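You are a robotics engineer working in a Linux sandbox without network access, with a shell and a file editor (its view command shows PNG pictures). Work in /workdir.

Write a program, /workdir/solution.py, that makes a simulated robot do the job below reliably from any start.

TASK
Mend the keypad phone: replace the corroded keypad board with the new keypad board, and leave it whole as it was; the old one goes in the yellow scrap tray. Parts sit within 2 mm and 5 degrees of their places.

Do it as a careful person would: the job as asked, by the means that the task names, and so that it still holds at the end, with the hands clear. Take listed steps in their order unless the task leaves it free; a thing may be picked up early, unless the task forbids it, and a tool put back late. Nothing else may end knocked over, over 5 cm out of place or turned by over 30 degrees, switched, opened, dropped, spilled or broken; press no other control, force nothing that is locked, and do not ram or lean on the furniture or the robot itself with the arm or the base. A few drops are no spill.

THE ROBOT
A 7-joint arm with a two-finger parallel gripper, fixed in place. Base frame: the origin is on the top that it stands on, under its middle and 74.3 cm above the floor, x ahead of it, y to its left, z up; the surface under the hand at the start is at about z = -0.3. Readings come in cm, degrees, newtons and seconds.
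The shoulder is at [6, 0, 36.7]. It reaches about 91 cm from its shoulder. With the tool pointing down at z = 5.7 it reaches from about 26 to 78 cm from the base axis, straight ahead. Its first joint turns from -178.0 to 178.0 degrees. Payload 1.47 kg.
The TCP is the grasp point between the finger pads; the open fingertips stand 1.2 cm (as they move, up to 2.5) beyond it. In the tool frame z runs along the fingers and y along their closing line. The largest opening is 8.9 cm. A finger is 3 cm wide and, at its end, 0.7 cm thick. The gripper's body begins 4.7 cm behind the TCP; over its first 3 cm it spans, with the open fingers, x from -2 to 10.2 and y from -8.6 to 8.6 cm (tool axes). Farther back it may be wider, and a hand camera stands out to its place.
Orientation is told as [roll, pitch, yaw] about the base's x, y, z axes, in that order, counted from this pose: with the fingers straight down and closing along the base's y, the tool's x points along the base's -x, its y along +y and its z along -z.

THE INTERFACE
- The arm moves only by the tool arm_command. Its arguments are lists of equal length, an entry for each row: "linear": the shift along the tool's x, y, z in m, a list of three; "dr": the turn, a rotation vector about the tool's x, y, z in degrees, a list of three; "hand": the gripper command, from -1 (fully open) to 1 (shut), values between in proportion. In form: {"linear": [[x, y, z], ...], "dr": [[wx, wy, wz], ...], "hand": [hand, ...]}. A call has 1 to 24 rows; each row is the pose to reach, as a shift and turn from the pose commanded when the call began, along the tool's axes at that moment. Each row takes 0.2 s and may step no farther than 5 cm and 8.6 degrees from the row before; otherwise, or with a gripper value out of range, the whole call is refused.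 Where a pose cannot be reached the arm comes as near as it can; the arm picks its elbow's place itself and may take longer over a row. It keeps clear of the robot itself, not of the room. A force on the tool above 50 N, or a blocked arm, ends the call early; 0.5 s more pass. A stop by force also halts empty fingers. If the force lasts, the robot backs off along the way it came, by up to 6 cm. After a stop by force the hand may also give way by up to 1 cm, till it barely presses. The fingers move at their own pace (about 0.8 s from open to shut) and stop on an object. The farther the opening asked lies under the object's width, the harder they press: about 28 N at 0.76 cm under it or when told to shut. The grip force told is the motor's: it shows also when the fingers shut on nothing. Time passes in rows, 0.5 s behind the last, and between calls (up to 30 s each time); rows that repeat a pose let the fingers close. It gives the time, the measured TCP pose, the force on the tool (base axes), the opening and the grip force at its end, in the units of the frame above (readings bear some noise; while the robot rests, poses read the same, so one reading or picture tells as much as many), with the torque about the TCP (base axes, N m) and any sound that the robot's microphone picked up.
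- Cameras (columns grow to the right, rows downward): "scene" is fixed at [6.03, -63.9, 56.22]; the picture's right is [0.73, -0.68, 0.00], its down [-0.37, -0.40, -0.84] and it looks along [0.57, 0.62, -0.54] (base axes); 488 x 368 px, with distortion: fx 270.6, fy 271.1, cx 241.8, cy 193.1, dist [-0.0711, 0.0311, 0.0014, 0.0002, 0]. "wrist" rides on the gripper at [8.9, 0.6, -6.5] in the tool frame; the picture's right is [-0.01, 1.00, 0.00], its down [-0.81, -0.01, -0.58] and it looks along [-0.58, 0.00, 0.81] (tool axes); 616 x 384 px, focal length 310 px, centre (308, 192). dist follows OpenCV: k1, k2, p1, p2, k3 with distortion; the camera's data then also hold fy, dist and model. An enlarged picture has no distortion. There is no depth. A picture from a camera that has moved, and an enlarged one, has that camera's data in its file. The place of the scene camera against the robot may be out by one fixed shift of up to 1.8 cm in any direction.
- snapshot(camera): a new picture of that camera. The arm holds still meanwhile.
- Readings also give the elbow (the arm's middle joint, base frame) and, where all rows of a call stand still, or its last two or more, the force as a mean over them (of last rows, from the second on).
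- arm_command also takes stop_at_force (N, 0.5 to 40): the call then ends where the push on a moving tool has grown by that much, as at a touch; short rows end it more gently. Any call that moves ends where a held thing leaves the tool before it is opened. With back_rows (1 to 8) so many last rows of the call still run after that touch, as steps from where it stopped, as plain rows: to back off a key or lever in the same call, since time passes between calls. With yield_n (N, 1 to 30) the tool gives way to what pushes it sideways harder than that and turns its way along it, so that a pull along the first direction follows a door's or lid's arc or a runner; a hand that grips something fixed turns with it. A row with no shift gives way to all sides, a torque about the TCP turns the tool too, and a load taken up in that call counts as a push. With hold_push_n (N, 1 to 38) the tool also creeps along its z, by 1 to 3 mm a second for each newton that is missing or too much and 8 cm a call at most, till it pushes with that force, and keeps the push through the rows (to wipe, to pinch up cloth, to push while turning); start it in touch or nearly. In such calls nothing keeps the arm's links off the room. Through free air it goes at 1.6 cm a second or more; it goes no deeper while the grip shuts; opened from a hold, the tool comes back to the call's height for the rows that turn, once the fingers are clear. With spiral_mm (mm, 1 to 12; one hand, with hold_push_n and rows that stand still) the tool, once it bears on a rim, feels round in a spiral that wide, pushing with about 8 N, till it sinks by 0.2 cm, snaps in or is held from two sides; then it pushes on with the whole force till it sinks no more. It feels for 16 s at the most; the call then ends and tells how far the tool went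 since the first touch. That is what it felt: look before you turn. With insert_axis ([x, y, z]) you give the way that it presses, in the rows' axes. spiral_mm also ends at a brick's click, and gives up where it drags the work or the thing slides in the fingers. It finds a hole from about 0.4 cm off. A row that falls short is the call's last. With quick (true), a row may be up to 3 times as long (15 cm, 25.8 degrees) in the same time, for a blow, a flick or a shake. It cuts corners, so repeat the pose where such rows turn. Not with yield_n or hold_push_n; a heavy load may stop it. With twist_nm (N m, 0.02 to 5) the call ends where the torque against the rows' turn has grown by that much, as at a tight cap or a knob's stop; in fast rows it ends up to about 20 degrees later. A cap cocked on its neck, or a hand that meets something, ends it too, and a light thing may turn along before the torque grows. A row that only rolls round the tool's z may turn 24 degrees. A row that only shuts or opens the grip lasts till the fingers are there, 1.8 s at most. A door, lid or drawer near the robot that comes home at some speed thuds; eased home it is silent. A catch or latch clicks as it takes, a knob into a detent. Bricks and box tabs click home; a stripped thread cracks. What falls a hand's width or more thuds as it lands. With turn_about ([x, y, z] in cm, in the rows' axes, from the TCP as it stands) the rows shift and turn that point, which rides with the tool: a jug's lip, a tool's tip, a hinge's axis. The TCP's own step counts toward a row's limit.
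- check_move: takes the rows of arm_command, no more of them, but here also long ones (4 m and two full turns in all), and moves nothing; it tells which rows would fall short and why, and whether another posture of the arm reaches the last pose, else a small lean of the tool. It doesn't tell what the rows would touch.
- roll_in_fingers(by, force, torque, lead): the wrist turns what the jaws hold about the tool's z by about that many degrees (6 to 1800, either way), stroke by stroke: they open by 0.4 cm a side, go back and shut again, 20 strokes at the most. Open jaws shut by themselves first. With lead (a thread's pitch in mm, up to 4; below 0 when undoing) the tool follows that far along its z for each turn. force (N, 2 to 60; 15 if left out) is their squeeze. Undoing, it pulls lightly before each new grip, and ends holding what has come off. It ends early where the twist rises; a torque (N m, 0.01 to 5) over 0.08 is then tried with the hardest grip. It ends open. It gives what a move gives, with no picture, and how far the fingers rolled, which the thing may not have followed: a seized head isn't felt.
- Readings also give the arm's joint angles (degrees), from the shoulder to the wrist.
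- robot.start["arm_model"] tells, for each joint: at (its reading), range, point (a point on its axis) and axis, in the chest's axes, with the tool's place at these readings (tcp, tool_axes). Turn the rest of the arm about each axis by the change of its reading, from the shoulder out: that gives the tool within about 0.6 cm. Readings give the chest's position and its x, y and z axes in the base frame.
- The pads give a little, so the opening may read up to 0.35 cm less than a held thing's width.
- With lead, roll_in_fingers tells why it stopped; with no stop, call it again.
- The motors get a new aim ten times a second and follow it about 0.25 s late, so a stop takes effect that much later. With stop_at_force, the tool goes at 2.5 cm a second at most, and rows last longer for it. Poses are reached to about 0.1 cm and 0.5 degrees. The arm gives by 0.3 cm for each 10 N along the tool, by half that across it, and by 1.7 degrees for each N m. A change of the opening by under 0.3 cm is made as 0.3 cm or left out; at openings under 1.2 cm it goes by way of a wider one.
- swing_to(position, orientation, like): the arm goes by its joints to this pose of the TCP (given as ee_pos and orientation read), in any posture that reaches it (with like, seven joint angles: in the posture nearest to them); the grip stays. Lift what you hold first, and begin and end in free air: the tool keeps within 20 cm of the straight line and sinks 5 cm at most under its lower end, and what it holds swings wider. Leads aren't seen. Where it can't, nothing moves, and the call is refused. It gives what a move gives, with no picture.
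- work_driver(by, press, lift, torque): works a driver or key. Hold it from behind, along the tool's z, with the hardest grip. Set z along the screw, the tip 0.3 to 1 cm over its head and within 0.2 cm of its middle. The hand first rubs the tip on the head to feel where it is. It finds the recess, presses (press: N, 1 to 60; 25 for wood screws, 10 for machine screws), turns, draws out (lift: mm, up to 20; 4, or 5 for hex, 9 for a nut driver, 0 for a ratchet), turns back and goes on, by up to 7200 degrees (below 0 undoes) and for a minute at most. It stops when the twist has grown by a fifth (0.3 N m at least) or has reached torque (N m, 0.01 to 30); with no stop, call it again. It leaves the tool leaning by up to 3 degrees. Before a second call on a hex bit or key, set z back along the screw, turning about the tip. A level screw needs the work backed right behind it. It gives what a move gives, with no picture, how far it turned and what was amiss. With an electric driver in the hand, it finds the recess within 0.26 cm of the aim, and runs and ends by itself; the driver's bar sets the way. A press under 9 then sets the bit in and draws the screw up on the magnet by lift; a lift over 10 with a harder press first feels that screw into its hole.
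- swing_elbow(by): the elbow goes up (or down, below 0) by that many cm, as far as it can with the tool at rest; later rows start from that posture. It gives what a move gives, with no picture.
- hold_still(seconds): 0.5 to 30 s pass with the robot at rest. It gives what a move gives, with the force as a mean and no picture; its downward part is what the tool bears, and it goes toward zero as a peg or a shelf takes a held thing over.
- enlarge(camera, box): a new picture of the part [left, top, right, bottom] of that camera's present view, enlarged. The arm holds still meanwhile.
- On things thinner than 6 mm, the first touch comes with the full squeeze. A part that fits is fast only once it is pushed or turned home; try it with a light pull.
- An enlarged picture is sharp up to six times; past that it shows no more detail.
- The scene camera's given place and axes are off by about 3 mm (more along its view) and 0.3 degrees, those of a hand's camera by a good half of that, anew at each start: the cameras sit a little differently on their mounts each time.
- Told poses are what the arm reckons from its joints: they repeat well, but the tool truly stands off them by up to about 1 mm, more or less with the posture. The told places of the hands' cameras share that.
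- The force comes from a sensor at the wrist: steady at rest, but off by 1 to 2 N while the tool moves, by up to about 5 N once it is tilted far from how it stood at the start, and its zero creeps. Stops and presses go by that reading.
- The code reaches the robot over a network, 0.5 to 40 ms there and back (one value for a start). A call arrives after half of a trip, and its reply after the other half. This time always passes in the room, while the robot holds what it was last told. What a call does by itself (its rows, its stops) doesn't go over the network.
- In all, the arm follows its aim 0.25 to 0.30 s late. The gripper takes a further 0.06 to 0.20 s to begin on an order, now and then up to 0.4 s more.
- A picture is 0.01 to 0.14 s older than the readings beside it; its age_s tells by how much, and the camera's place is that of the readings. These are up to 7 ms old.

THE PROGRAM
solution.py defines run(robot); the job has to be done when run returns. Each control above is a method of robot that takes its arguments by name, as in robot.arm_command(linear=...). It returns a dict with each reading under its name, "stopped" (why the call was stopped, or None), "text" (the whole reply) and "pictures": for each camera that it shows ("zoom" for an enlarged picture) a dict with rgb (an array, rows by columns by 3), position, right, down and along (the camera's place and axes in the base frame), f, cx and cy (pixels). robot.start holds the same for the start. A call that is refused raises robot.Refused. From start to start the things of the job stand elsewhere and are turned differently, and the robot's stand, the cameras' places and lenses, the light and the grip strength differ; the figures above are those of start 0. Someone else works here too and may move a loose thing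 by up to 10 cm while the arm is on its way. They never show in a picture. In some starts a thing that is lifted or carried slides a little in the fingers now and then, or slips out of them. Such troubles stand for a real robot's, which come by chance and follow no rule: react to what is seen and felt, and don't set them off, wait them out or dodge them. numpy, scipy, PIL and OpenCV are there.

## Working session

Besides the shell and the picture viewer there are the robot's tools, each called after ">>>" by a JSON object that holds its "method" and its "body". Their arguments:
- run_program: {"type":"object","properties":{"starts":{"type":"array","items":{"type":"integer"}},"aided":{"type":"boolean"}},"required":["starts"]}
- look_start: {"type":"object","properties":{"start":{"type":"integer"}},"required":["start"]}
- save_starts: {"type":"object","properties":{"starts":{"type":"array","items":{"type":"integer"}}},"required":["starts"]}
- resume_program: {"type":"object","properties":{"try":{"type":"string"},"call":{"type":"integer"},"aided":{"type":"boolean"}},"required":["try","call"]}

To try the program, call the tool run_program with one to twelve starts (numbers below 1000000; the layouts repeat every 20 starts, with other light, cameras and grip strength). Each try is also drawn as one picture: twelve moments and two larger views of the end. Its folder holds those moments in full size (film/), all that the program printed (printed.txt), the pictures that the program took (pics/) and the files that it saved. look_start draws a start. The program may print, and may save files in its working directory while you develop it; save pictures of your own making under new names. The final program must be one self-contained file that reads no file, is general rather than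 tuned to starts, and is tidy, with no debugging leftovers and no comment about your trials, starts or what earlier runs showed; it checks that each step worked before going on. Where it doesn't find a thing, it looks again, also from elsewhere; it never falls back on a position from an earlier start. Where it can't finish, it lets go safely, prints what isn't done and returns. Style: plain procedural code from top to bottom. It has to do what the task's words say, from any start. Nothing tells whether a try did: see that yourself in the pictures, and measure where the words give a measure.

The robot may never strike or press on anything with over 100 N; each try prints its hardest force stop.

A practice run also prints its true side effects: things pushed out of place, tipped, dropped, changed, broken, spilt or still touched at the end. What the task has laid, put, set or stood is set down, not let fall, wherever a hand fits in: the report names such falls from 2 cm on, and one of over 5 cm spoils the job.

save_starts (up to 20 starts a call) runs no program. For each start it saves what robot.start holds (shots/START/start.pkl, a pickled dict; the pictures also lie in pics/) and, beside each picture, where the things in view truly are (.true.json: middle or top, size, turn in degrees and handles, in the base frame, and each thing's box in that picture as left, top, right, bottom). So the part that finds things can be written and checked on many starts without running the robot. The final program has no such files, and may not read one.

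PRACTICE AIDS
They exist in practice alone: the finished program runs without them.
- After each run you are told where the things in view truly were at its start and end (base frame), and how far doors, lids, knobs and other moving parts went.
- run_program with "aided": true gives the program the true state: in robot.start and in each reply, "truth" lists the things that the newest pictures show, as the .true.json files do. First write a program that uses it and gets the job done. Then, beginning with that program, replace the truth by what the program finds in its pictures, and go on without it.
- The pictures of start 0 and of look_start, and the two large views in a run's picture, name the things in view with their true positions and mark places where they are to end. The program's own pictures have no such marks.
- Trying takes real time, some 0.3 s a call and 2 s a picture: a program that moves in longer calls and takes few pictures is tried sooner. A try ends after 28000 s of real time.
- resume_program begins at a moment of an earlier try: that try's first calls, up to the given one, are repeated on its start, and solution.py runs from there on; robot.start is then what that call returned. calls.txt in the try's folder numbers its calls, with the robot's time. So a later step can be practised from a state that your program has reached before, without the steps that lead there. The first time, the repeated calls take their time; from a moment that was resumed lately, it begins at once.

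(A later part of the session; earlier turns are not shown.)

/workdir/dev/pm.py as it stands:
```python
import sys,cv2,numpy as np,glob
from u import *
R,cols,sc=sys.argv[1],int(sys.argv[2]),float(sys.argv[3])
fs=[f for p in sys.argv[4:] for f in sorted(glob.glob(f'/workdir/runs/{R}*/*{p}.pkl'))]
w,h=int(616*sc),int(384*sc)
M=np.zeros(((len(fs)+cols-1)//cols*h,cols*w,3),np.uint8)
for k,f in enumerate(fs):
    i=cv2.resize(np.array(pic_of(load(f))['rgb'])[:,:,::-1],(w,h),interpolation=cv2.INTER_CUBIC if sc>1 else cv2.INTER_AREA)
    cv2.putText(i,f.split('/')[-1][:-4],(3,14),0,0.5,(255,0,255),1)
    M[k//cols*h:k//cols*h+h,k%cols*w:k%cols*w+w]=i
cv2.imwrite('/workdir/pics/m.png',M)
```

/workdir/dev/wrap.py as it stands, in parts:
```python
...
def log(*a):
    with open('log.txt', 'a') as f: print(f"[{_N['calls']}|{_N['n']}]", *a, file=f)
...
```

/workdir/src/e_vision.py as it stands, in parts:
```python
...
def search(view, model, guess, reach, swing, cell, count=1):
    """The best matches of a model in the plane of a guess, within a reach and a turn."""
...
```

```bash
cd /workdir; ls runs | tail -15; for s in 0 1 3 4 5 8 9 12 15 16; do echo "== $s"; bash dev/L 035_start$s 'TRANSFER|FAILED|BLOCKED|LOST|CAME' | cut -c1-90; done | head -230
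```

```text
034_start3
034_start4
034_start7
035_start0
035_start1
035_start12
035_start15
035_start16
035_start2
035_start3
035_start4
035_start5
035_start6
035_start8
035_start9
== 0
[120|30] TRANSFER front shell 0 [.05 -.035 -.006 .42 .001 -.]
[182|41] TRANSFER keymat 0 [-.026 -.02 -.016 .074 -. .]
[226|48] PICK FAILED
[239|51] TRANSFER dome sheet 0 [17.785 -.727 1.315 .172 . .]
[262|51] PICK FAILED
[275|54] TRANSFER dome sheet 1 [17.783 -.709 1.323 -.114 . .]
[313|58] PICK FAILED
[325|61] TRANSFER dome sheet 2 [17.738 -.664 1.339 .078 . .]
[362|65] PICK FAILED
[375|68] TRANSFER dome sheet 3 [17.763 -.609 1.323 .011 . .]
[396|70] BOARD CAME UP
[396|70] PICK FAILED
[409|73] TRANSFER dome sheet 4 [17.751 -.64 1.328 -.049 . -.]
[439|77] PICK FAILED
[452|80] TRANSFER dome sheet 5 [17.78 -.658 1.304 .032 -. .]
[482|84] PICK FAILED
[494|87] TRANSFER dome sheet 6 [17.827 -.624 1.303 .567 . .]
[536|91] PICK FAILED
[549|94] TRANSFER dome sheet 7 [17.838 -.63 1.304 .802 . .]
[580|98] PICK FAILED
[592|101] TRANSFER dome sheet 8 [17.828 -.687 1.306 1. . .]
[625|105] PICK FAILED
[638|108] TRANSFER dome sheet 9 [17.864 -.664 1.302 1.1 . -.]
[685|112] PICK FAILED
[698|115] TRANSFER dome sheet 10 [17.865 -.631 1.312 1.359 . -.]
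[721|117] BOARD CAME UP
[721|117] PICK FAILED
[734|120] TRANSFER dome sheet 11 [17.808 -.629 1.324 .346 . -.]
[760|123] BOARD CAME UP
[760|123] PICK FAILED
[773|126] TRANSFER dome sheet 12 [17.868 -.627 1.342 .637 . -.]
[810|130] PICK FAILED
[823|133] TRANSFER dome sheet 13 [17.919 -.649 1.321 .871 -. .]
[858|137] PICK FAILED
[871|140] TRANSFER dome sheet 14 [17.852 -.67 1.343 .98 . .]
[905|144] PICK FAILED
[918|147] TRANSFER dome sheet 15 [17.896 -.704 1.321 .579 . .]
[939|147] PICK FAILED
[952|150] TRANSFER dome sheet 16 [17.85 -.689 1.32 -.55 . -.]
[986|154] PICK FAILED
[999|157] TRANSFER dome sheet 17 [17.822 -.71 1.319 -.576 . .]
[1025|161] PICK FAILED
[1037|164] TRANSFER dome sheet 18 [17.835 -.703 1.324 -.48 . .]
[1060|166] BOARD CAME UP
[1060|166] PICK FAILED
[1073|169] TRANSFER dome sheet 19 [17.806 -.681 1.329 -.07 . .]
== 1
[103|28] TRANSFER front shell 0 [.015 -.018 .025 .029 .001 -.]
[155|39] TRANSFER keymat 0 [-.111 -.056 .02 -.088 . -.]
[197|44] BOARD CAME UP
[197|44] PICK FAILED
[210|47] TRANSFER dome sheet 0 [17.657 -.45 1.352 .498 . .]
[228|47] PICK FAILED
[241|50] TRANSFER dome sheet 1 [17.617 -.488 1.362 -.286 . .]
[285|54] PICK FAILED
[298|57] TRANSFER dome sheet 2 [17.662 -.519 1.354 -.431 . -.]
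[350|65] TRANSFER dome sheet 3 [-.109 -.048 . .19 . -.]
[400|73] TRANSFER display 0 [-.063 .021 -.009 -.502 . -.]
[446|81] TRANSFER earpiece 0 [.053 -.059 -.015 .65 -. -.]
[502|89] TRANSFER old board 0 [-.007 .015 . -.159 -. -.]
[554|97] TRANSFER new board 0 [.012 .006 .003 .089 -. .]
[577|100] PICK FAILED
== 3
[117|30] TRANSFER front shell 0 [.009 .062 -.014 .009 -.001 -.]
[170|41] TRANSFER keymat 0 [.013 -.014 -.015 .102 -. -.]
[208|46] BOARD CAME UP
[208|46] PICK FAILED
[221|49] TRANSFER dome sheet 0 [18.213 -.672 1.271 .23 -. -.]
[278|57] TRANSFER dome sheet 1 [-.019 .067 -.029 -.194 -. .]
[324|65] TRANSFER display 0 [.146 .006 -.031 .081 -. -.]
[365|73] TRANSFER earpiece 0 [-.022 -.007 -.001 .291 . -.]
[409|81] TRANSFER old board 0 [.043 .017 -.022 .239 -. .]
[458|89] TRANSFER new board 0 [.028 .006 -.017 -.153 -. -.]
[517|97] TRANSFER earpiece 0 [-.008 .031 -.032 -.039 . .]
[583|108] TRANSFER display 0 [-.028 .026 -.017 .203 . .]
[659|119] TRANSFER dome sheet 0 [-.881 .057 .179 -.033 4.472 .073]
[686|121] BOARD CAME UP
[686|121] PICK FAILED
[699|124] TRANSFER dome sheet 1 [.095 .044 -.106 .335 . .]
== 4
[100|26] TRANSFER front shell 0 [-. -.01 -.007 -.018 -.001 .]
[157|37] TRANSFER keymat 0 [.042 .063 .01 -.406 -. .]
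[203|44] PICK FAILED
[216|47] TRANSFER dome sheet 0 [18.002 -.543 1.287 -.141 . -.]
[256|51] PICK FAILED
[269|54] TRANSFER dome sheet 1 [17.993 -.481 1.274 .301 . -.]
[301|56] BOARD CAME UP
[301|56] PICK FAILED
[314|59] TRANSFER dome sheet 2 [17.979 -.456 1.273 .818 . .]
[358|63] PICK FAILED
[371|66] TRANSFER dome sheet 3 [18.023 -.563 1.286 1.788 . .]
[402|70] PICK FAILED
[415|73] TRANSFER dome sheet 4 [17.997 -.565 1.298 .634 . -.]
[448|77] PICK FAILED
[461|80] TRANSFER dome sheet 5 [17.995 -.578 1.299 .635 . -.]
[484|82] BOARD CAME UP
[484|82] PICK FAILED
[497|85] TRANSFER dome sheet 6 [17.957 -.562 1.298 .017 . .]
[531|89] PICK FAILED
[544|92] TRANSFER dome sheet 7 [17.962 -.562 1.3 .155 . -.]
[584|96] PICK FAILED
[597|99] TRANSFER dome sheet 8 [18.034 -.559 1.298 .153 . .]
[627|103] PICK FAILED
[640|106] TRANSFER dome sheet 9 [18.069 -.538 1.299 .562 . .]
[685|110] PICK FAILED
[697|113] TRANSFER dome sheet 10 [18.159 -.648 1.533 5.045 -2.759 5.041]
[748|121] TRANSFER dome sheet 11 [-.033 .017 -.009 .327 . .]
[766|124] PICK FAILED
[778|127] TRANSFER display 0 [19.738 7.378 1.293 .597 . -.]
[810|132] TRANSFER display 1 [.04 .041 -.001 .079 . -.]
[849|140] TRANSFER earpiece 0 [.048 .024 .028 -.368 -. -.]
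[891|148] TRANSFER old board 0 [-.037 .102 .004 -.155 -. -.]
[953|156] TRANSFER new board 0 [-.04 .012 .007 .051 . .]
[994|164] TRANSFER earpiece 0 [-.05 -.072 .039 -.028 -. -.]
[1051|175] TRANSFER display 0 [-.003 .022 -.014 -.011 -. -.]
[1104|186] TRANSFER dome sheet 0 [.014 .029 -.013 .603 -. .]
== 5
[115|30] TRANSFER front shell 0 [-.019 -.005 .194 -.466 .001 .]
[177|38] LOST
== 8
[108|25] TRANSFER front shell 0 [.079 .023 -.038 -.069 -.001 .]
[164|36] TRANSFER keymat 0 [-.005 .088 -.024 -.157 -. -.]
[205|41] BOARD CAME UP
[205|41] PICK FAILED
[218|44] TRANSFER dome sheet 0 [17.995 -.738 1.398 -.117 . -.]
[256|46] BOARD CAME UP
[256|46] PICK FAILED
[269|49] TRANSFER dome sheet 1 [18.012 -.742 1.394 -.3 . -.]
[334|57] TRANSFER dome sheet 2 [-.062 .045 -.005 -.029 . .]
[373|65] TRANSFER display 0 [.077 .018 -.031 -.199 . -.]
[414|73] TRANSFER earpiece 0 [.188 -.018 .009 .73 . -.]
[456|78] LOST
== 9
[114|31] TRANSFER front shell 0 [.021 -.013 -.013 -.089 . -.]
[182|42] TRANSFER keymat 0 [.027 -.022 -.01 -.105 -. -.]
[246|53] TRANSFER dome sheet 0 [-.093 .046 .014 .967 . -.]
[289|61] TRANSFER display 0 [-.014 .026 .016 -.184 . -.]
[330|69] TRANSFER earpiece 0 [.036 .002 .032 -1.239 . .]
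[371|77] TRANSFER old board 0 [-.036 .055 .035 -.005 . -.]
[422|85] TRANSFER new board 0 [-.054 .014 .018 -.072 -. -.]
[484|93] TRANSFER earpiece 0 [-.087 -.036 .041 .187 . .]
[537|104] TRANSFER display 0 [-.011 -.024 -.008 -.154 -. -.]
[602|115] TRANSFER dome sheet 0 [-.132 .012 .152 -.297 4.674 .022]
[625|119] PICK FAILED
[637|122] TRANSFER dome sheet 1 [.02 .026 -.028 -.388 . .]
== 12
[97|26] TRANSFER front shell 0 [.024 -.028 .06 .019 -.001 .]
[165|37] TRANSFER keymat 0 [-.075 .03 .034 -.668 -. .]
[233|44] PICK FAILED
[246|47] TRANSFER dome sheet 0 [17.681 -.833 1.182 -.683 . -.]
[312|51] PICK FAILED
[325|54] TRANSFER dome sheet 1 [17.569 -.824 1.178 -.66 . -.]
[407|58] PICK FAILED
[420|61] TRANSFER dome sheet 2 [17.572 -.798 1.174 -.626 . -.]
[501|69] TRANSFER dome sheet 3 [-.031 .011 .002 -1.166 -. .]
[550|77] TRANSFER display 0 [-.055 .041 .017 .209 . .]
[590|85] TRANSFER earpiece 0 [-.035 .005 .042 -.746 . .]
[638|93] TRANSFER old board 0 [-.069 -.062 -. .149 -. .]
[697|102] TRANSFER new board 0 [-.036 .003 .021 -.229 -. -.]
[744|110] TRANSFER earpiece 0 [.02 -.028 -.015 .362 . .]
[801|121] TRANSFER display 0 [-.012 -.032 -.026 -.084 . .]
[888|132] TRANSFER dome sheet 0 [.019 -.008 -.015 -.274 -. .]
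== 15
[97|25] TRANSFER front shell 0 [.007 -.025 -.005 .009 . .]
[168|36] TRANSFER keymat 0 [.043 .062 .01 -.418 -. .]
[205|43] PICK FAILED
[218|46] TRANSFER dome sheet 0 [17.96 -.494 1.342 .064 . .]
[244|50] PICK FAILED
[257|53] TRANSFER dome sheet 1 [17.946 -.518 1.327 .221 . -.]
[290|57] PICK FAILED
[303|60] TRANSFER dome sheet 2 [17.897 -.547 1.348 .331 . -.]
[327|64] PICK FAILED
[340|67] TRANSFER dome sheet 3 [18.009 -.507 1.33 .28 . -.]
[369|69] BOARD CAME UP
[369|69] PICK FAILED
[382|72] TRANSFER dome sheet 4 [17.925 -.534 1.34 .121 . .]
[420|76] PICK FAILED
[433|79] TRANSFER dome sheet 5 [17.931 -.54 1.342 .268 . .]
[478|83] PICK FAILED
[490|86] TRANSFER dome sheet 6 [17.969 -.559 1.34 -.04 . .]
[538|94] TRANSFER dome sheet 7 [-.057 -.035 -.015 -.128 . -.]
[577|102] TRANSFER display 0 [-.028 .061 -.003 -.259 . .]
[625|110] TRANSFER earpiece 0 [.104 .003 .037 .728 . -.]
[669|118] TRANSFER old board 0 [-.017 -.103 .022 -.535 -. -.]
[714|126] TRANSFER new board 0 [-.025 -.008 .011 -.127 .001 .]
[755|134] TRANSFER earpiece 0 [-.052 -.001 .023 .202 -.001 -.]
[810|145] TRANSFER display 0 [-. .022 -.017 -.195 -.001 .]
[875|156] TRANSFER dome sheet 0 [-.036 -.005 -.018 -.339 -. .]
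== 16
[172|48] TRANSFER front shell 0 [.043 -.001 .063 .289 .001 .]
[245|59] TRANSFER keymat 0 [.041 .041 .025 .151 -. .]
[281|66] PICK FAILED
[294|69] TRANSFER dome sheet 0 [18.148 -.689 1.199 1.021 -. .]
[341|73] PICK FAILED
[354|76] TRANSFER dome sheet 1 [18.129 -.67 1.202 .862 . .]
[380|80] PICK FAILED
[393|83] TRANSFER dome sheet 2 [18.121 -.657 1.207 .858 . .]
[429|87] PICK FAILED
[442|90] TRANSFER dome sheet 3 [18.146 -.693 1.204 .891 . .]
[463|92] BOARD CAME UP
[463|92] PICK FAILED
[476|95] TRANSFER dome sheet 4 [18.047 -.685 1.207 .049 . .]
[506|99] PICK FAILED
[519|102] TRANSFER dome sheet 5 [18.142 -.672 1.218 .083 . -.]
[555|106] PICK FAILED
[568|109] TRANSFER dome sheet 6 [18.105 -.682 1.211 .345 . -.]
[593|113] PICK FAILED
[606|116] TRANSFER dome sheet 7 [18.059 -.688 1.211 .53 . -.]
[637|120] PICK FAILED
[650|123] TRANSFER dome sheet 8 [18.059 -.725 1.208 .172 . .]
[698|131] TRANSFER dome sheet 9 [-.079 .018 .007 .181 . -.]
[744|139] TRANSFER display 0 [.105 .005 -.007 -.063 . .]
[796|147] TRANSFER earpiece 0 [-.045 .011 -.002 .244 . .]
[824|152] LOST
[838|155] TRANSFER old board 0 [-.004 -.156 .004 -1.833 -. .]
[892|163] TRANSFER new board 0 [-.009 .005 -.003 -.167 . .]
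```

```bash
cd /workdir; cat dev/v.py dev/u.py dev/tail.py dev/sub.py dev/t11.py; cat dev/m.py
```

```text
import sys; sys.path.insert(0,'/workdir/dev')
from u import load, pic_of, glob
for f in sorted(glob.glob('/workdir/src/*.py')): exec(compile(open(f).read(),f,'exec'))
np.set_printoptions(precision=3,suppress=True,linewidth=150)
def V(pat, corr=None):
    out=[]
    for f in sorted(glob.glob('/workdir/runs/'+pat+'.pkl')):
        r=load(f); v=make_view(r['picture'],r['hand'],r['gap'],r['mount'] if 'mount' in r else relative(r['hand'],camera_pose(r['picture']))@r['correction']); v['name']=f.split('/')[-1][:-4]; v['r']=r; out.append(v)
    return out
def P(f): return np.r_[f[:3,3],angles(f)]
def draw(view, items, k=2):
    im=cv2.resize((view['rgb']*(0.6+0.4*view['free'][...,None])+40*(1-view['free'][...,None])).astype(np.uint8)[:,:,::-1],None,fx=k,fy=k,interpolation=cv2.INTER_CUBIC)
    for model,frame in items:
        pts,err,sl,cl=edge_errors(view,model,frame,TIGHT)
        for p,e,c in zip(project(view,apply(frame,pts)),err,cl):
            cv2.circle(im,tuple(np.round((p+.5)*k-.5).astype(int)),1 if k<2 else 2,(255,120,0) if abs(e)<.02 and c>.3 else (255,0,255),-1)
    cv2.putText(im,view.get('name',''),(3,14),0,.5,(255,0,255),1)
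    return im
def grid(view, frame, hx, hy, cell, s=1):
    im,_=plan_view(view,frame,max(hx,hy)*s,cell*s); n=len(im)//2; im=im.astype(np.uint8)[:,:,::-1].copy(); o=im.copy()
    for t in np.arange(-20,20,.5):
        k=int(round(n+t/cell)); col=(255,255,0) if t%1==0 else (255,0,255)
        cv2.line(o,(k,0),(k,2*n),col,1); cv2.line(o,(0,k),(2*n,k),col,1)
    im=cv2.addWeighted(im,.7,o,.3,0); a,b=int(hx/cell),int(hy/cell)
    return im[n-b:n+b,n-a:n+a]
def mont(ims,cols,f='/workdir/pics/m.png'):
    h=max(i.shape[0] for i in ims); w=max(i.shape[1] for i in ims); M=np.zeros(((len(ims)+cols-1)//cols*h,cols*w,3),np.uint8)
    for k,i in enumerate(ims): M[k//cols*h:k//cols*h+i.shape[0],k%cols*w:k%cols*w+i.shape[1]]=i
    cv2.imwrite(f,M)
def refine(groups, fn, par, fixed=(), iters=10, w0=.12, spread=(1,1,1,.2,.2,10)):
    """groups: list of [views, frame, scale]; fn(**par)->model"""
    names=[k for k in par if k not in fixed]; par=dict(par); p0=dict(par); n=len(names)
    st=[g[1] for g in groups]
    for w in np.r_[np.geomspace(w0,TIGHT,iters),TIGHT,TIGHT]:
        M=fn(**par); dM=[fn(**{**par,k:par[k]+1e-7}) for k in names]; rows=[]
        for gi,(vs,f,s) in enumerate(groups):
            for v in vs:
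                pts,err,sl,cl=edge_errors(v,scaled(M,s),f,w)
                allp,sh=seen_edges(scaled(M,s),f,v); sh&=sample(v['free'],project(v,apply(f,allp))[None])[0]>.99
                J=np.zeros((len(err),n+6*len(groups)))
                for j,m in enumerate(dM):
                    if m.shape!=M.shape: continue
                    d=(seen_edges(scaled(m,s),f,v)[0]-allp)[sh]/1e-7
                    J[:,j]=((d@f[:3,:3].T)*sl).sum(1)
                J[:,n+6*gi:n+6*gi+6]=pose_slopes(pts,sl,f); rows.append((J,err,cl))
        sp=np.r_[np.full(n,.3),np.tile(np.r_[spread[:3],np.radians(spread[3:])],len(groups))]
        dr=np.r_[[par[k]-p0[k] for k in names],np.concatenate([offset(a,g[1]) for a,g in zip(st,groups)])]
        step=robust_step(*map(np.concatenate,zip(*rows)),w,dr,sp)
        for j,k in enumerate(names): par[k]+=step[j]
        for gi,g in enumerate(groups): g[1]=g[1]@nudge(step[n+6*gi:n+6*gi+6])
    print(', '.join(f'{k}={v:.3f}' for k,v in par.items()))
    for vs,f,s in groups:
        print(' pose',P(f))
        for v in vs:
            f2,q=fit([v],scaled(fn(**par),s),f,[1,1,.001,.01,.01,10],.06); print('   ',v['name'],P(relative(f,f2))[[0,1,3]],round(q,2))
    return par
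log=lambda *a:None
tag=log
import pickle, json, glob, numpy as np, cv2
def load(f):
    return pickle.load(open(f,'rb'))
def pic_of(r):
    if 'picture' in r: return r['picture']
    p=r['pictures']; return p.get('zoom') or p.get('wrist') or p.get('scene')
def project(pic, P):
    d = np.asarray(P) - pic['position']
    z = d @ pic['along']
    return np.stack([pic['cx'] + pic['f'] * (d @ pic['right']) / z, pic['cy'] + pic['f'] * (d @ pic['down']) / z], -1)
def rect(pic, c, yaw, z, hx, hy, res):
    xs=np.arange(-hx,hx+1e-9,res); ys=np.arange(hy,-hy-1e-9,-res)
    X,Y=np.meshgrid(xs,ys); a=np.radians(yaw)
    P=np.stack([c[0]+X*np.cos(a)-Y*np.sin(a), c[1]+X*np.sin(a)+Y*np.cos(a), X*0+z],-1)
    uv=project(pic,P).astype(np.float32)
    return cv2.remap(np.array(pic['rgb'])[:,:,::-1].copy(),uv[...,0],uv[...,1],cv2.INTER_CUBIC)
def start_truth(s):
    T={}
    for c in ('scene','wrist'):
        for t in json.load(open(f'/workdir/shots/{s}/pics/000_{c}.true.json'))['things']: T[t['name']]=t
    return T


_run = run
def run(robot):
    _run(_Spy(robot))
def sub(p,*pairs):
    p='/workdir/'+p; s=open(p).read()
    for a,b in pairs:
        assert a in s,(p,a); s=s.replace(a,b)
    open(p,'w').write(s)
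from v import *
from u import start_truth
import collections
C=collections.Counter()
for s in range(20):
    C.update(start_truth(s).keys())
print(dict(C))
M=board_model(); bare=M[~((M[:,2]==0.12))]
print(len(M),len(bare))
for pat in ['029_start4/13[1-3]_board_insp','029_start4/13[6-8]_board_insp','029_start16/17[2-4]_board_insp','029_start16/175_*','029_start7/1[89][089]_board_insp','029_start7/191_*','029_start7/192_*','029_start4/134_*','029_start4/135_*']:
    vs=V(pat)[:3]; t=vs[-1]['r']['truth']['corroded keypad board']; vals=list(t.values())
    s=vals[2][0]/10.4; g=pose(*vals[1][:2],t['foot_top_z'][0],vals[3])
    for m in (M,bare):
        part=dict(name='b',model=scaled(m,s),size=np.array([10.4,4,.3])*s)
        f,q=measure(vs,part,g,.8); f2,q2=measure(vs,part,g@pose(2.2,1.5),.8); f3,q3=measure(vs,part,g@pose(yaw=180),.8)
        print(pat,len(m),P(relative(g,f)),round(q,2),'false',round(q2,2),'flip',round(q3,2))

_transfer = transfer
def transfer(arm, name, target, tolerance):
    if name == 'dome sheet':
        checkpoint(arm, 'exp'); experiment(arm); raise RuntimeError('over')
    _transfer(arm, name, target, tolerance)

def experiment(arm):
    rng = np.random.default_rng(int(arm['scale']*1e6))
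    part = arm['parts']['dome sheet']; tag('exp')
    seat = part['at']; turn = facing(seat); W = part['width']
    log('EXP scale', arm['scale'], P(relative(seat, inspect(arm, part, seat)[0])))
    B = lambda z, p: seat @ pose(1.15, 0, z + .14, 0, p) @ pose(-1.5, 0, tip_length(W) - .14) @ turn
    def state():
        look(arm, corners(seat, part['size'], .5)); T = _N['truth']
        D = T['white dome sheet']['foot_top_z']; Bo = T['corroded keypad board']['foot_top_z']
        return (np.r_[D, Bo[0] + .12] - seat[2,3]).round(1)
    for k in range(24):
        sq = rng.uniform(0.03, .12); z = rng.uniform(-.11, .0); pitch = rng.choice([6, 12, 20])
        wide, narrow = W + .6, W - sq
        travel(arm, B(1.0, pitch))
        set_gap(arm, 8.9 - rng.uniform(0, 1)); set_gap(arm, wide); set_gap(arm, narrow); free = arm['reading']['finger_gap']
        set_gap(arm, wide); settle(arm, B(z, pitch), .025, .02, .3); za = arm['reading']['ee_pos'][2] - B(0, pitch)[2, 3]
        set_gap(arm, narrow); r1 = arm['reading']; s1 = s2 = ''
        if r1['finger_gap'] < W + .1:
            glide(arm, B(z + .45, pitch), .1); s1 = state()
            if s1[1] > .35:
                follow(arm, [B(z + .45, p) for p in np.linspace(pitch, -8, 12)]); state()
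                follow(arm, [B(z + .45, p) for p in np.linspace(-8, -2, 8)]); s2 = state()
                follow(arm, [B(z + h, -2) for h in np.linspace(.45, .25, 4)])
        log('EXP', pitch, round(W - free, 3), round(W - r1['finger_gap'], 3), round(za, 3), round(r1['ee_pos'][2] - B(0, pitch)[2, 3], 3), r1['ft_force'][2], r1['grasp_force'], s1, s2)
        set_gap(arm, wide)
        if len(s1) and s1[0] < -.6: break
```

```bash
cd /workdir; cat > dev/bites.py <<'E'
import sys,glob,re
for f in sorted(glob.glob(f'/workdir/runs/{sys.argv[1]}*/log.txt')):
    L=open(f).read().split('\n'); cur={}; out=[]
    sc=[l for l in L if 'CAL' in l]
    print('==',f.split('/')[-2], re.sub(' +',' ',sc[0])[:140] if sc else '')
    for l in L:
        if '   top' in l: cur={'top':l.split()[-1]}
        elif 'rehearsed' in l and cur: p=l.split(); cur['free']=round(float(p[-2])+.08-float(p[-1]),3)
        elif ' grip ' in l and re.search(r'\] grip',l) and cur: p=l.split(); cur['sq']=p[2]; cur['dz']=p[3]; cur['F']=re.search(r'F \[(.*?)\]',l).group(1).split(',')[-1]; cur['g']=re.search(r'gap \S+ grip (\S+)',l).group(1)
        elif 'miss' in l and cur: cur['miss']=re.sub(' +',' ',re.search(r'miss \[(.*?)\]',l).group(1))
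        elif 'CAME UP' in l and cur: cur['r']='BOARD'
        elif 'FAILED' in l and cur: cur.setdefault('r','fail')
        elif 'TRANSFER' in l and cur: cur.setdefault('r','OK'); print(' ',*[f'{k}={v}' for k,v in cur.items() if k!='miss']); cur={}
E
python dev/bites.py 035
```

```text
== 035_start0 [44|12] CAL [45.288 23.752 1.432 -5.392 0.005 -0.008] 0.997238169270589 [ 0.048 -0.127 -0.045 -0.097 -0.049 0.12 ] touch 0.2667434156240436
  top=0.148 free=0.08 sq=0.050 dz=0.026 F= 0.6 g=0.5 r=fail
  top=0.128 free=0.08 sq=-0.020 dz=0.016 F= 0.4 g=17.9 r=fail
  top=0.158 free=0.08 sq=0.080 dz=0.016 F= 0.5 g=0.2 r=fail
  top=0.158 free=0.08 sq=0.080 dz=0.026 F= 0.4 g=0.5 r=fail
  top=0.148 free=0.08 sq=-0.020 dz=0.006 F= 0.2 g=3.3 r=BOARD
  top=0.158 free=0.08 sq=0.050 dz=-0.004 F= 0.8 g=0.9 r=fail
  top=0.128 free=0.08 sq=-0.020 dz=0.016 F= 0.6 g=1.3 r=fail
  top=0.168 free=0.08 sq=0.080 dz=0.026 F= 0.8 g=0.2 r=fail
  top=0.138 free=0.08 sq=0.050 dz=0.016 F= 1.0 g=0.2 r=fail
  top=0.148 free=0.08 sq=0.050 dz=0.006 F= 1.4 g=1.5 r=fail
  top=0.168 free=0.08 sq=0.080 dz=0.016 F= 0.8 g=0.0 r=fail
  top=0.148 free=0.08 sq=0.050 dz=-0.014 F= 1.1 g=0.8 r=BOARD
  top=0.128 free=0.08 sq=-0.020 dz=0.016 F= 1.0 g=0.9 r=BOARD
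  top=0.168 free=0.08 sq=0.050 dz=0.006 F= 1.3 g=0.9 r=fail
  top=0.158 free=0.08 sq=0.080 dz=-0.004 F= 1.2 g=0.1 r=fail
  top=0.148 free=0.08 sq=0.050 dz=-0.004 F= 1.6 g=0.8 r=fail
  top=0.148 free=0.08 sq=0.050 dz=0.016 F= 0.9 g=26.5 r=fail
  top=0.138 free=0.08 sq=0.050 dz=0.006 F= 1.2 g=0.5 r=fail
  top=0.168 free=0.08 sq=0.080 dz=-0.004 F= 0.6 g=0.1 r=fail
  top=0.148 free=0.08 sq=-0.020 dz=0.016 F= 1.0 g=2.0 r=BOARD
== 035_start1 [41|11] CAL [ 52.448 20.171 2.114 -128.221 -0.025 -0.078] 1.035052472040558 [-0.145 0.18 -0.077 0.035 -0.018 -0.103] touch -0.16296434418513
  top=0.12 free=0.093 sq=0.013 dz=-0.001 F= 0.1 g=2.2 r=BOARD
  top=0.12 free=0.093 sq=0.013 dz=-0.001 F= 0.1 g=26.3 r=fail
  top=0.11 free=0.093 sq=0.053 dz=-0.001 F= 0.2 g=1.3 r=fail
  top=0.15 free=0.093 sq=0.053 dz=-0.011 F= 0.2 g=1.7 r=OK
== 035_start12 [43|12] CAL [ 54.119 12.62 1.933 -135.575 -0.007 -0.038] 0.9409818914531841 [ 0.089 0.104 -0.029 -0.075 -0.018 -0.091] touch -0.092688373638
  top=0.15 free=0.106 sq=0.046 dz=0.018 F= -0.4 g=1.9 r=fail
  top=0.15 free=0.106 sq=-0.034 dz=-0.002 F= 0.5 g=2.0 r=fail
  top=0.13 free=0.046 sq=0.046 dz=0.008 F= 0.3 g=0.1 r=fail
  top=0.14 free=0.106 sq=0.046 dz=0.008 F= 1.8 g=0.8 r=OK
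== 035_start15 [42|11] CAL [50.039 21.763 1.265 -6.751 0.011 -0.065] 0.9849328801793868 [ 0.015 -0.09 0.051 -0.012 -0.061 -0.031] touch -0.0075369385010248
  top=0.155 free=0.073 sq=0.013 dz=0.002 F= 0.1 g=1.3 r=fail
  top=0.145 free=0.073 sq=0.013 dz=0.022 F= 0.0 g=0.7 r=fail
  top=0.165 free=0.073 sq=0.073 dz=0.022 F= -0.1 g=0.1 r=fail
  top=0.145 free=0.073 sq=0.073 dz=0.012 F= 0.0 g=0.2 r=fail
  top=0.145 free=0.073 sq=-0.017 dz=0.012 F= -0.4 g=1.9 r=BOARD
  top=0.135 free=0.073 sq=0.073 dz=-0.008 F= -0.7 g=0.3 r=fail
  top=0.135 free=0.073 sq=0.013 dz=0.012 F= -0.5 g=0.7 r=fail
  top=0.155 free=0.073 sq=0.073 dz=0.032 F= -0.4 g=0.4 r=OK
== 035_start16 [42|11] CAL [ 58.214 -12.338 1.535 -43.467 -0.019 0.009] 0.9640934497099094 [ 0.053 -0.07 0.152 -0.056 0.099 0.047] touch -0.092074710066812
  top=0.148 free=0.084 sq=-0.016 dz=-0.005 F= 0.3 g=1.5 r=fail
  top=0.148 free=0.084 sq=0.084 dz=0.025 F= 0.1 g=0.0 r=fail
  top=0.158 free=0.084 sq=0.084 dz=0.005 F= 0.5 g=0.2 r=fail
  top=0.178 free=0.084 sq=0.084 dz=-0.005 F= 0.4 g=0.1 r=fail
  top=0.158 free=0.084 sq=0.014 dz=0.015 F= 0.4 g=0.8 r=BOARD
  top=0.158 free=0.084 sq=0.084 dz=0.005 F= 0.6 g=0.0 r=fail
  top=0.148 free=0.084 sq=-0.016 dz=-0.005 F= 0.0 g=1.3 r=fail
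  top=0.158 free=0.084 sq=0.014 dz=0.005 F= 0.4 g=0.2 r=fail
  top=0.148 free=0.084 sq=0.014 dz=0.005 F= 0.4 g=0.3 r=fail
  top=0.168 free=0.084 sq=0.014 dz=0.015 F= 0.4 g=0.2 r=OK
== 035_start3 [41|11] CAL [ 46.296 21.911 1.861 -128.79 0.007 -0.074] 0.9613806991451295 [ 0.155 0.122 -0.038 -0.038 -0.027 0.113] touch -0.28578601046271
  top=0.117 free=0.083 sq=0.023 dz=0.034 F= 0.5 g=2.3 r=BOARD
  top=0.137 free=0.083 sq=0.053 dz=0.014 F= 0.4 g=1.4 r=OK
== 035_start4 [44|12] CAL [45.645 24.836 1.642 -0.996 -0.075 0.089] 0.9544416749752278 [ 0.011 0.022 -0.085 -0.075 -0.153 -0.272] touch -0.001272065847957
  top=0.125 free=0.077 sq=0.027 dz=0.002 F= 0.1 g=0.7 r=fail
  top=0.145 free=0.077 sq=0.077 dz=0.012 F= 1.0 g=0.5 r=fail
  top=0.125 free=0.077 sq=0.027 dz=-0.018 F= 0.7 g=0.5 r=BOARD
  top=0.125 free=0.077 sq=0.027 dz=0.022 F= 0.7 g=1.4 r=fail
  top=0.135 free=0.077 sq=0.027 dz=0.002 F= 1.4 g=1.2 r=fail
  top=0.125 free=0.077 sq=0.077 dz=-0.018 F= 0.5 g=0.0 r=fail
  top=0.105 free=0.077 sq=-0.023 dz=-0.038 F= 0.5 g=2.1 r=BOARD
  top=0.125 free=0.077 sq=0.027 dz=0.012 F= 0.8 g=0.9 r=fail
  top=0.125 free=0.077 sq=0.077 dz=-0.008 F= 0.4 g=0.0 r=fail
  top=0.125 free=0.077 sq=0.027 dz=0.002 F= 0.7 g=1.2 r=fail
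  top=0.125 free=0.077 sq=0.107 dz=0.052 F= 1.5 g=0.3 r=fail
== 035_start5 [44|12] CAL [ 49.269 19.646 1.731 -134.215 0.009 -0.051] 0.9283037073838599 [-0.113 -0.211 -0.169 0.035 0.024 0.083] touch -0.05112562029369
== 035_start6 [41|11] CAL [ 40.579 8.34 1.893 -139.686 -0.08 -0.027] 0.96467608893464 [ 0.096 -0.025 -0.122 0.097 0.121 -0.083] touch -0.30048487915244015
== 035_start8 [42|11] CAL [44.996 26.409 1.76 2.702 -0.023 -0.029] 1.0243164565098253 [ 0.027 0.145 -0.091 -0.245 -0.316 -0.038] touch -0.0011813281648580
  top=0.126 free=0.092 sq=-0.028 dz=-0.005 F= 0.0 g=2.8 r=BOARD
  top=0.146 free=0.092 sq=-0.028 dz=-0.005 F= 0.2 g=1.9 r=BOARD
  top=0.136 free=0.092 sq=0.052 dz=0.015 F= 0.1 g=0.9 r=OK
== 035_start9 [41|11] CAL [ 43.207 8.818 2.203 -136.725 -0.033 0.191] 1.0253730694477865 [-0.06 0.162 0.208 0.046 0.035 -0.2 ] touch -0.09524383184691665
  top=0.137 free=0.096 sq=0.016 dz=-0.004 F= 0.5 g=2.2 r=OK
```

```bash
cd /workdir; bash dev/L 035_start0 | sed -n '/TRANSFER keymat 0/,/TRANSFER dome sheet 5/p' | grep -v 'measure dome sheet 3' | cut -c1-150 | head -90; cd dev; python pm.py 035_start0 3 0.7 04[5-8]_* 049_* 050_*
```

```text
[182|41] TRANSFER keymat 0 [-.026 -.02 -.016 .074 -. .]
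[191|44] LOCATE dome sheet [-.005 -.024 -.068 -.077 -. .] .85
[191|44] TRUE white dome sheet [48.1, 23.5, 2.2] [4.6, 3.8, .1] -6.0 0 [2.2, 2.3]
[196|44] top .148
[199|44] rehearsed 0 3.71 3.71
[214|44] miss [.028 -.019 .021 -.031 . .005] [.8, 39.6, 26.7, 117.8, -20.1, 36.6, -133.9]
[215|44] grip .050 .026 [46.99, 23.57, 4.77] [.0, 10.0, -5.5] F [-.2, .9, .6] gap 3.74 grip .5 []
[217|45] measure display 1 [-.033 .026 -. -.23] .88 free [-.022 .023 -.03 -.191 -.154 .065] .91 bow .0
[220|46] measure display 1 [-.003 -. -. .041] .85 free [.013 -.004 -.042 .068 .071 .146] .92 bow .0
[223|47] measure display 1 [.008 -.009 -. .06] .9 free [.015 -.012 -.02 .05 -.148 -.441] .92 bow .0
[226|48] measure dome sheet 1 [.072 .27 . .313] .32 free [.145 .244 -.126 .566 -1.461 .036] .34 bow .0
[226|48] up [47.01, 23.54, 5.83] [.0, 10.0, -5.5] F [.1, -.1, .1] gap 3.71 grip .0 []
[226|48] TRUE white dome sheet [48.1, 23.5, 2.2] [4.6, 3.8, .1] -5.0 0 [2.2, 2.3]
[226|48] PICK FAILED
[239|51] LOCATE dome sheet [-.042 -.016 -.008 .297 . -.] .81
[239|51] TRUE white dome sheet [48.1, 23.5, 2.2] [4.6, 3.8, .1] -5.0 0 [2.2, 2.3]
[239|51] TRANSFER dome sheet 0 [17.785 -.727 1.315 .172 . .]
[244|51] top .128
[250|51] rehearsed 1 3.71 3.71
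[260|51] miss [.02 -.003 .019 .169 . -.13] [-.1, 40.0, 27.7, 117.7, -21.6, 36.9, -133.2]
[261|51] STOPPED [46.94, 23.58, 4.72] [-.1, 10.0, -5.5] F [-.2, .4, .4] gap 3.85 grip 2.2 ['stopped in row 4: the held thing left the tool; th']
[262|51] grip -.020 .016 [46.94, 23.58, 4.72] [.0, 10.0, -5.5] F [.0, .4, .4] gap 3.81 grip 17.9 []
[262|51] PICK FAILED
[275|54] LOCATE dome sheet [-.002 .018 .016 -.286 . .] .77
[275|54] TRUE white dome sheet [48.1, 23.5, 2.2] [4.6, 3.8, .1] -6.0 0 [2.2, 2.3]
[275|54] TRANSFER dome sheet 1 [17.783 -.709 1.323 -.114 . .]
[280|54] top .158
[283|54] rehearsed 0 3.71 3.71
[301|54] miss [.022 -.026 .02 .254 . -.045] [-1.1, 40.2, 28.7, 117.7, -22.5, 37.1, -132.4]
[302|54] grip .080 .016 [46.94, 23.57, 4.79] [.0, 10.0, -5.5] F [.3, .0, .5] gap 3.71 grip .2 []
[304|55] measure display 1 [-.059 .006 -. -.187] .8 free [-.037 . -.052 -.153 .104 .11] .91 bow .0
[307|56] measure display 1 [-.002 .019 -. -.005] .84 free [.018 .014 -.049 .02 -.133 -.242] .92 bow .0
[310|57] measure display 1 [.006 -.005 -. .027] .88 free [.018 -.009 -.032 .062 -.23 .041] .91 bow .0
[313|58] measure dome sheet 1 [.131 .225 -. .331] .31 free [.105 .224 -.005 .36 -.72 -.07] .31 bow .0
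[313|58] up [46.88, 23.57, 5.83] [.0, 10.0, -5.5] F [.2, -.3, .5] gap 3.71 grip .1 []
[313|58] TRUE white dome sheet [48.1, 23.5, 2.2] [4.6, 3.8, .1] -5.0 0 [2.2, 2.3]
[313|58] PICK FAILED
[325|61] LOCATE dome sheet [-.045 .045 .033 .192 -. -.] .78
[325|61] TRUE white dome sheet [48.0, 23.6, 2.2] [4.6, 3.8, .1] -5.0 0 [2.2, 2.3]
[325|61] TRANSFER dome sheet 2 [17.738 -.664 1.339 .078 . .]
[330|61] top .158
[333|61] rehearsed 0 3.71 3.71
[350|61] miss [-.021 -.006 .023 .065 . -.112] [-1.9, 40.6, 29.6, 117.6, -23.7, 37.4, -131.5]
[351|61] grip .080 .026 [46.87, 23.62, 4.78] [-.1, 10.0, -5.2] F [.0, .0, .4] gap 3.71 grip .5 []
[353|62] measure display 1 [-.078 .013 -. .105] .84 free [-.058 .007 -.048 .114 -.145 -.343] .91 bow .0
[356|63] measure display 1 [.006 .018 -. -.077] .85 free [.027 .012 -.049 -.032 -.139 .002] .91 bow .0
[359|64] measure display 1 [.027 .02 -. -.046] .85 free [.042 .015 -.042 -.037 -.08 -.236] .9 bow .0
[362|65] measure dome sheet 1 [.126 .233 -. .214] .35 free [.157 .227 -.032 .186 .027 .004] .34 bow .0
[362|65] up [46.87, 23.64, 5.82] [-.1, 10.0, -5.2] F [.3, .3, -.1] gap 3.71 grip .1 []
[362|65] TRUE white dome sheet [48.0, 23.6, 2.2] [4.6, 3.8, .1] -5.0 0 [2.2, 2.3]
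[362|65] PICK FAILED
[375|68] LOCATE dome sheet [.025 .055 -.033 -.066 . -.] .83
[375|68] TRUE white dome sheet [48.0, 23.6, 2.2] [4.6, 3.8, .1] -5.0 0 [2.2, 2.3]
[375|68] TRANSFER dome sheet 3 [17.763 -.609 1.323 .011 . .]
[380|68] top .148
[383|68] rehearsed 0 3.71 3.71
[389|68] miss [.006 -.007 -.013 -.066 .1 .112] [-2.8, 41.0, 30.4, 117.6, -24.4, 37.4, -130.9]
[390|68] STOPPED [46.9, 23.66, 4.72] [.1, 10.1, -5.4] F [-.2, .4, .3] gap 4.2 grip 1.8 ['stopped in row 4: the held thing left the tool; th']
[391|68] grip -.020 .006 [46.9, 23.64, 4.73] [.1, 10.0, -5.4] F [.0, .5, .2] gap 3.81 grip 3.3 []
[393|69] measure display 1 [-.068 .046 -. -.032] .85 free [-.054 .042 -.037 .022 .011 .294] .91 bow .0
[396|70] measure display 1 [.133 -.05 . -.002] .61 free [.007 -.007 .221 .072 -.465 -.384] .89 bow .0
[396|70] BOARD CAME UP
[396|70] TRUE new keypad board [64.6, 26.2, 1.1] [10.4, 4.0, .5] -6.0 0 [.9, 1.4]
[396|70] TRUE corroded keypad board [45.3, 23.8, 2.6] [10.4, 4.0, .5] -6.0 0 [2.3, 2.9]
[396|70] PICK FAILED
[409|73] LOCATE dome sheet [-.012 -.031 .012 -.06 . -.] .77
[409|73] TRUE white dome sheet [48.0, 23.6, 2.2] [4.6, 3.8, .1] -5.0 0 [2.2, 2.3]
[409|73] TRANSFER dome sheet 4 [17.751 -.64 1.328 -.049 . -.]
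[414|73] top .158
[417|73] rehearsed 0 3.71 3.71
[427|73] miss [.001 -.009 -.014 -.007 -.2 .201] [-3.4, 41.0, 31.0, 117.9, -25.4, 37.2, -130.2]
[428|73] grip .050 -.004 [46.9, 23.63, 4.77] [.2, 9.8, -5.4] F [.3, .0, .8] gap 3.74 grip .9 []
[430|74] measure display 1 [-.033 .024 -. .069] .88 free [-.026 .021 -.018 .07 -.026 .016] .9 bow .0
[433|75] measure display 1 [-.046 -.003 -. .002] .88 free [-.035 -.006 -.027 .038 -.04 -.171] .91 bow .0
[436|76] measure display 1 [-.032 .004 -. .015] .88 free [-.018 .001 -.035 .015 -.034 -.222] .92 bow .0
[439|77] measure dome sheet 1 [.15 .203 -. .22] .32 free [.262 .173 -.141 .269 -.817 -.118] .34 bow .0
[439|77] up [46.86, 23.66, 5.8] [.2, 9.8, -5.4] F [.6, .5, .9] gap 3.71 grip .2 []
[439|77] TRUE white dome sheet [48.0, 23.6, 2.2] [4.6, 3.8, .1] -6.0 0 [2.2, 2.3]
[439|77] PICK FAILED
[452|80] LOCATE dome sheet [.03 -.018 -.05 .081 -. .] .72
[452|80] TRUE white dome sheet [48.0, 23.6, 2.2] [4.6, 3.8, .1] -5.0 0 [2.2, 2.3]
[452|80] TRANSFER dome sheet 5 [17.78 -.658 1.304 .032 -. .]
```

View /workdir/pics/m.png

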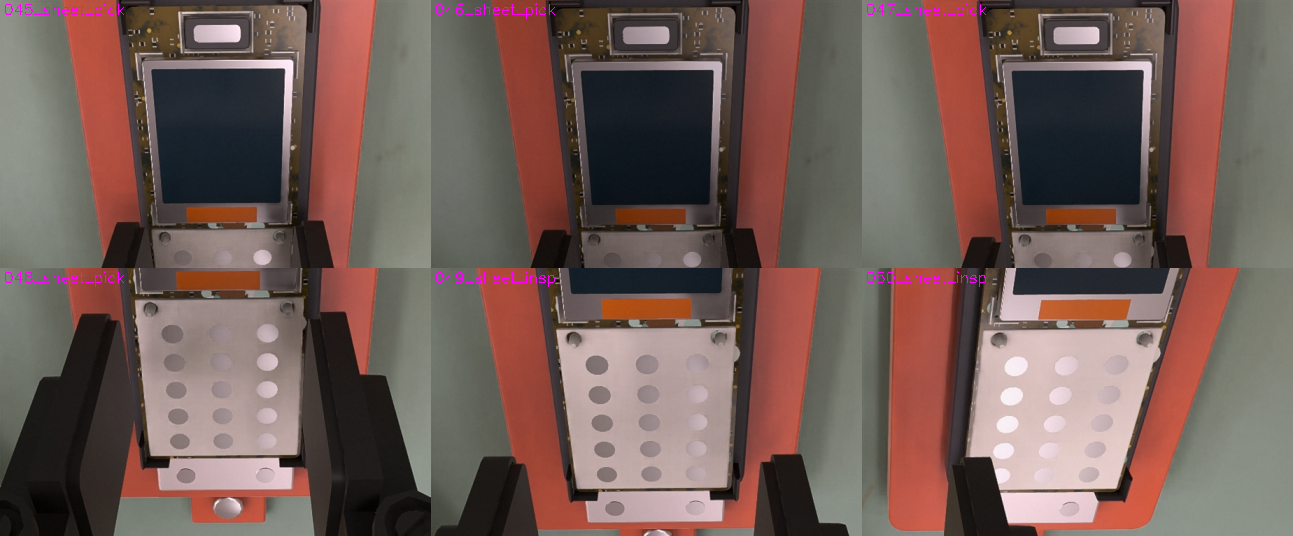

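```bash
cd /workdir; for d in runs/0[12]* runs/03[0-4]*; do n=$(grep -c EXP $d/log.txt 2>/dev/null); echo -n "$(basename $d):$n "; done; echo; for r in 034_start3 034_start4; do echo == $r; bash dev/L $r EXP | cut -d' ' -f3-; done
```

```text
010_start7: 011_start7: 012_start7: 013_start7: 014_start7: 015_start7: 016_start4: 016_start7: 017_start7: 018_start7: 019_start100: 019_start101: 019_start102: 019_start103: 019_start104: 019_start105: 019_start106: 019_start108: 019_start109: 019_start110: 020_start103: 020_start7: 021_start7: 022_start7:0 023_start7:0 024_start7:0 025_start7:0 026_start7:0 027_start7:0 028_start7:72 029_start1:0 029_start16:30 029_start3:30 029_start4:30 029_start7:30 029_start9:0 030_start7:0 031_start7:0 032_start16:41 032_start3:16 032_start4:41 032_start7:16 033_start7:0 034_start16:10 034_start3:2 034_start4:25 034_start7:3 
== 034_start3
scale .9657708815390436 [.065 .015 -.006 -1.196 . .]
20 .07 .07 -.017 -.007 .9 .0 [. .1 .] 
== 034_start4
scale .951758962071012 [-.012 .013 -.032 -.44 . .]
6 .137 .067 -.046 -.016 .6 1.8 [.5 .9 -.] [-. .1 -.]
12 .097 .097 -.013 -.013 .5 .4 [-. .1 -.] 
6 .097 .017 -.036 -.016 .7 .9 [-. .1 -.] 
20 .097 .097 -.036 -.046 .6 .4 [-. .1 -.] 
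6 .017 .017 -.056 -.056 .7 .0 [-. .1 -.] 
6 .017 -.033 -.096 -.066 1.0 .7 [-. .1 -.] 
6 .067 .067 .004 -.006 .4 .0 [-. .1 -.] 
6 .137 .137 -.036 -.016 1.2 .9 [.5 1.1 -.] [-. .1 -.]
12 .137 .067 -.053 -.053 .8 1.8 [-. .1 -.] 
12 .097 .067 -.043 -.033 1.0 .0 [.5 .7 -.] [-. .1 -.]
12 .097 .067 -.033 -.033 .7 .7 [.4 .6 -.] [-. .1 -.]
20 .017 .017 .004 -.006 1.0 .1 [-. .1 -.] 
6 .097 .017 -.066 -.026 .9 2.6 [.3 .7 -.] [-. .1 -.]
6 .017 .017 -.046 -.046 .8 .0 [-. .1 -.] 
20 .017 .737 -.126 .084 1.9 4.3 [-. .5 -.1] [-. .1 -.]
12 .097 .017 -.093 -.073 .4 2.1 [.6 .9 .2] [.5 1.5 -.]
12 .097 .017 -.043 -.043 .6 1.8 [.5 1.3 -.] [-. 1.5 -.]
12 .097 .017 -.063 -.053 .9 2.0 [.2 .6 -.] [-. .1 -.]
20 .067 .017 -.066 -.076 .7 1.9 [-. .1 -.] 
12 .067 .017 -.053 -.053 .9 1.6 [.2 .6 -.] [-. .1 -.]
12 .067 .067 -.023 -.033 .5 .0 [-. .1 -.] 
20 .067 .017 -.046 -.026 .4 1.1 [-. .1 -.] 
6 .097 .097 -.026 -.026 .3 .1 [.5 .8 -.] [-. .1 -.]
6 .137 -.033 -.046 -.066 .2 3.5 [-. .6 -.] [-. .1 -.]
```

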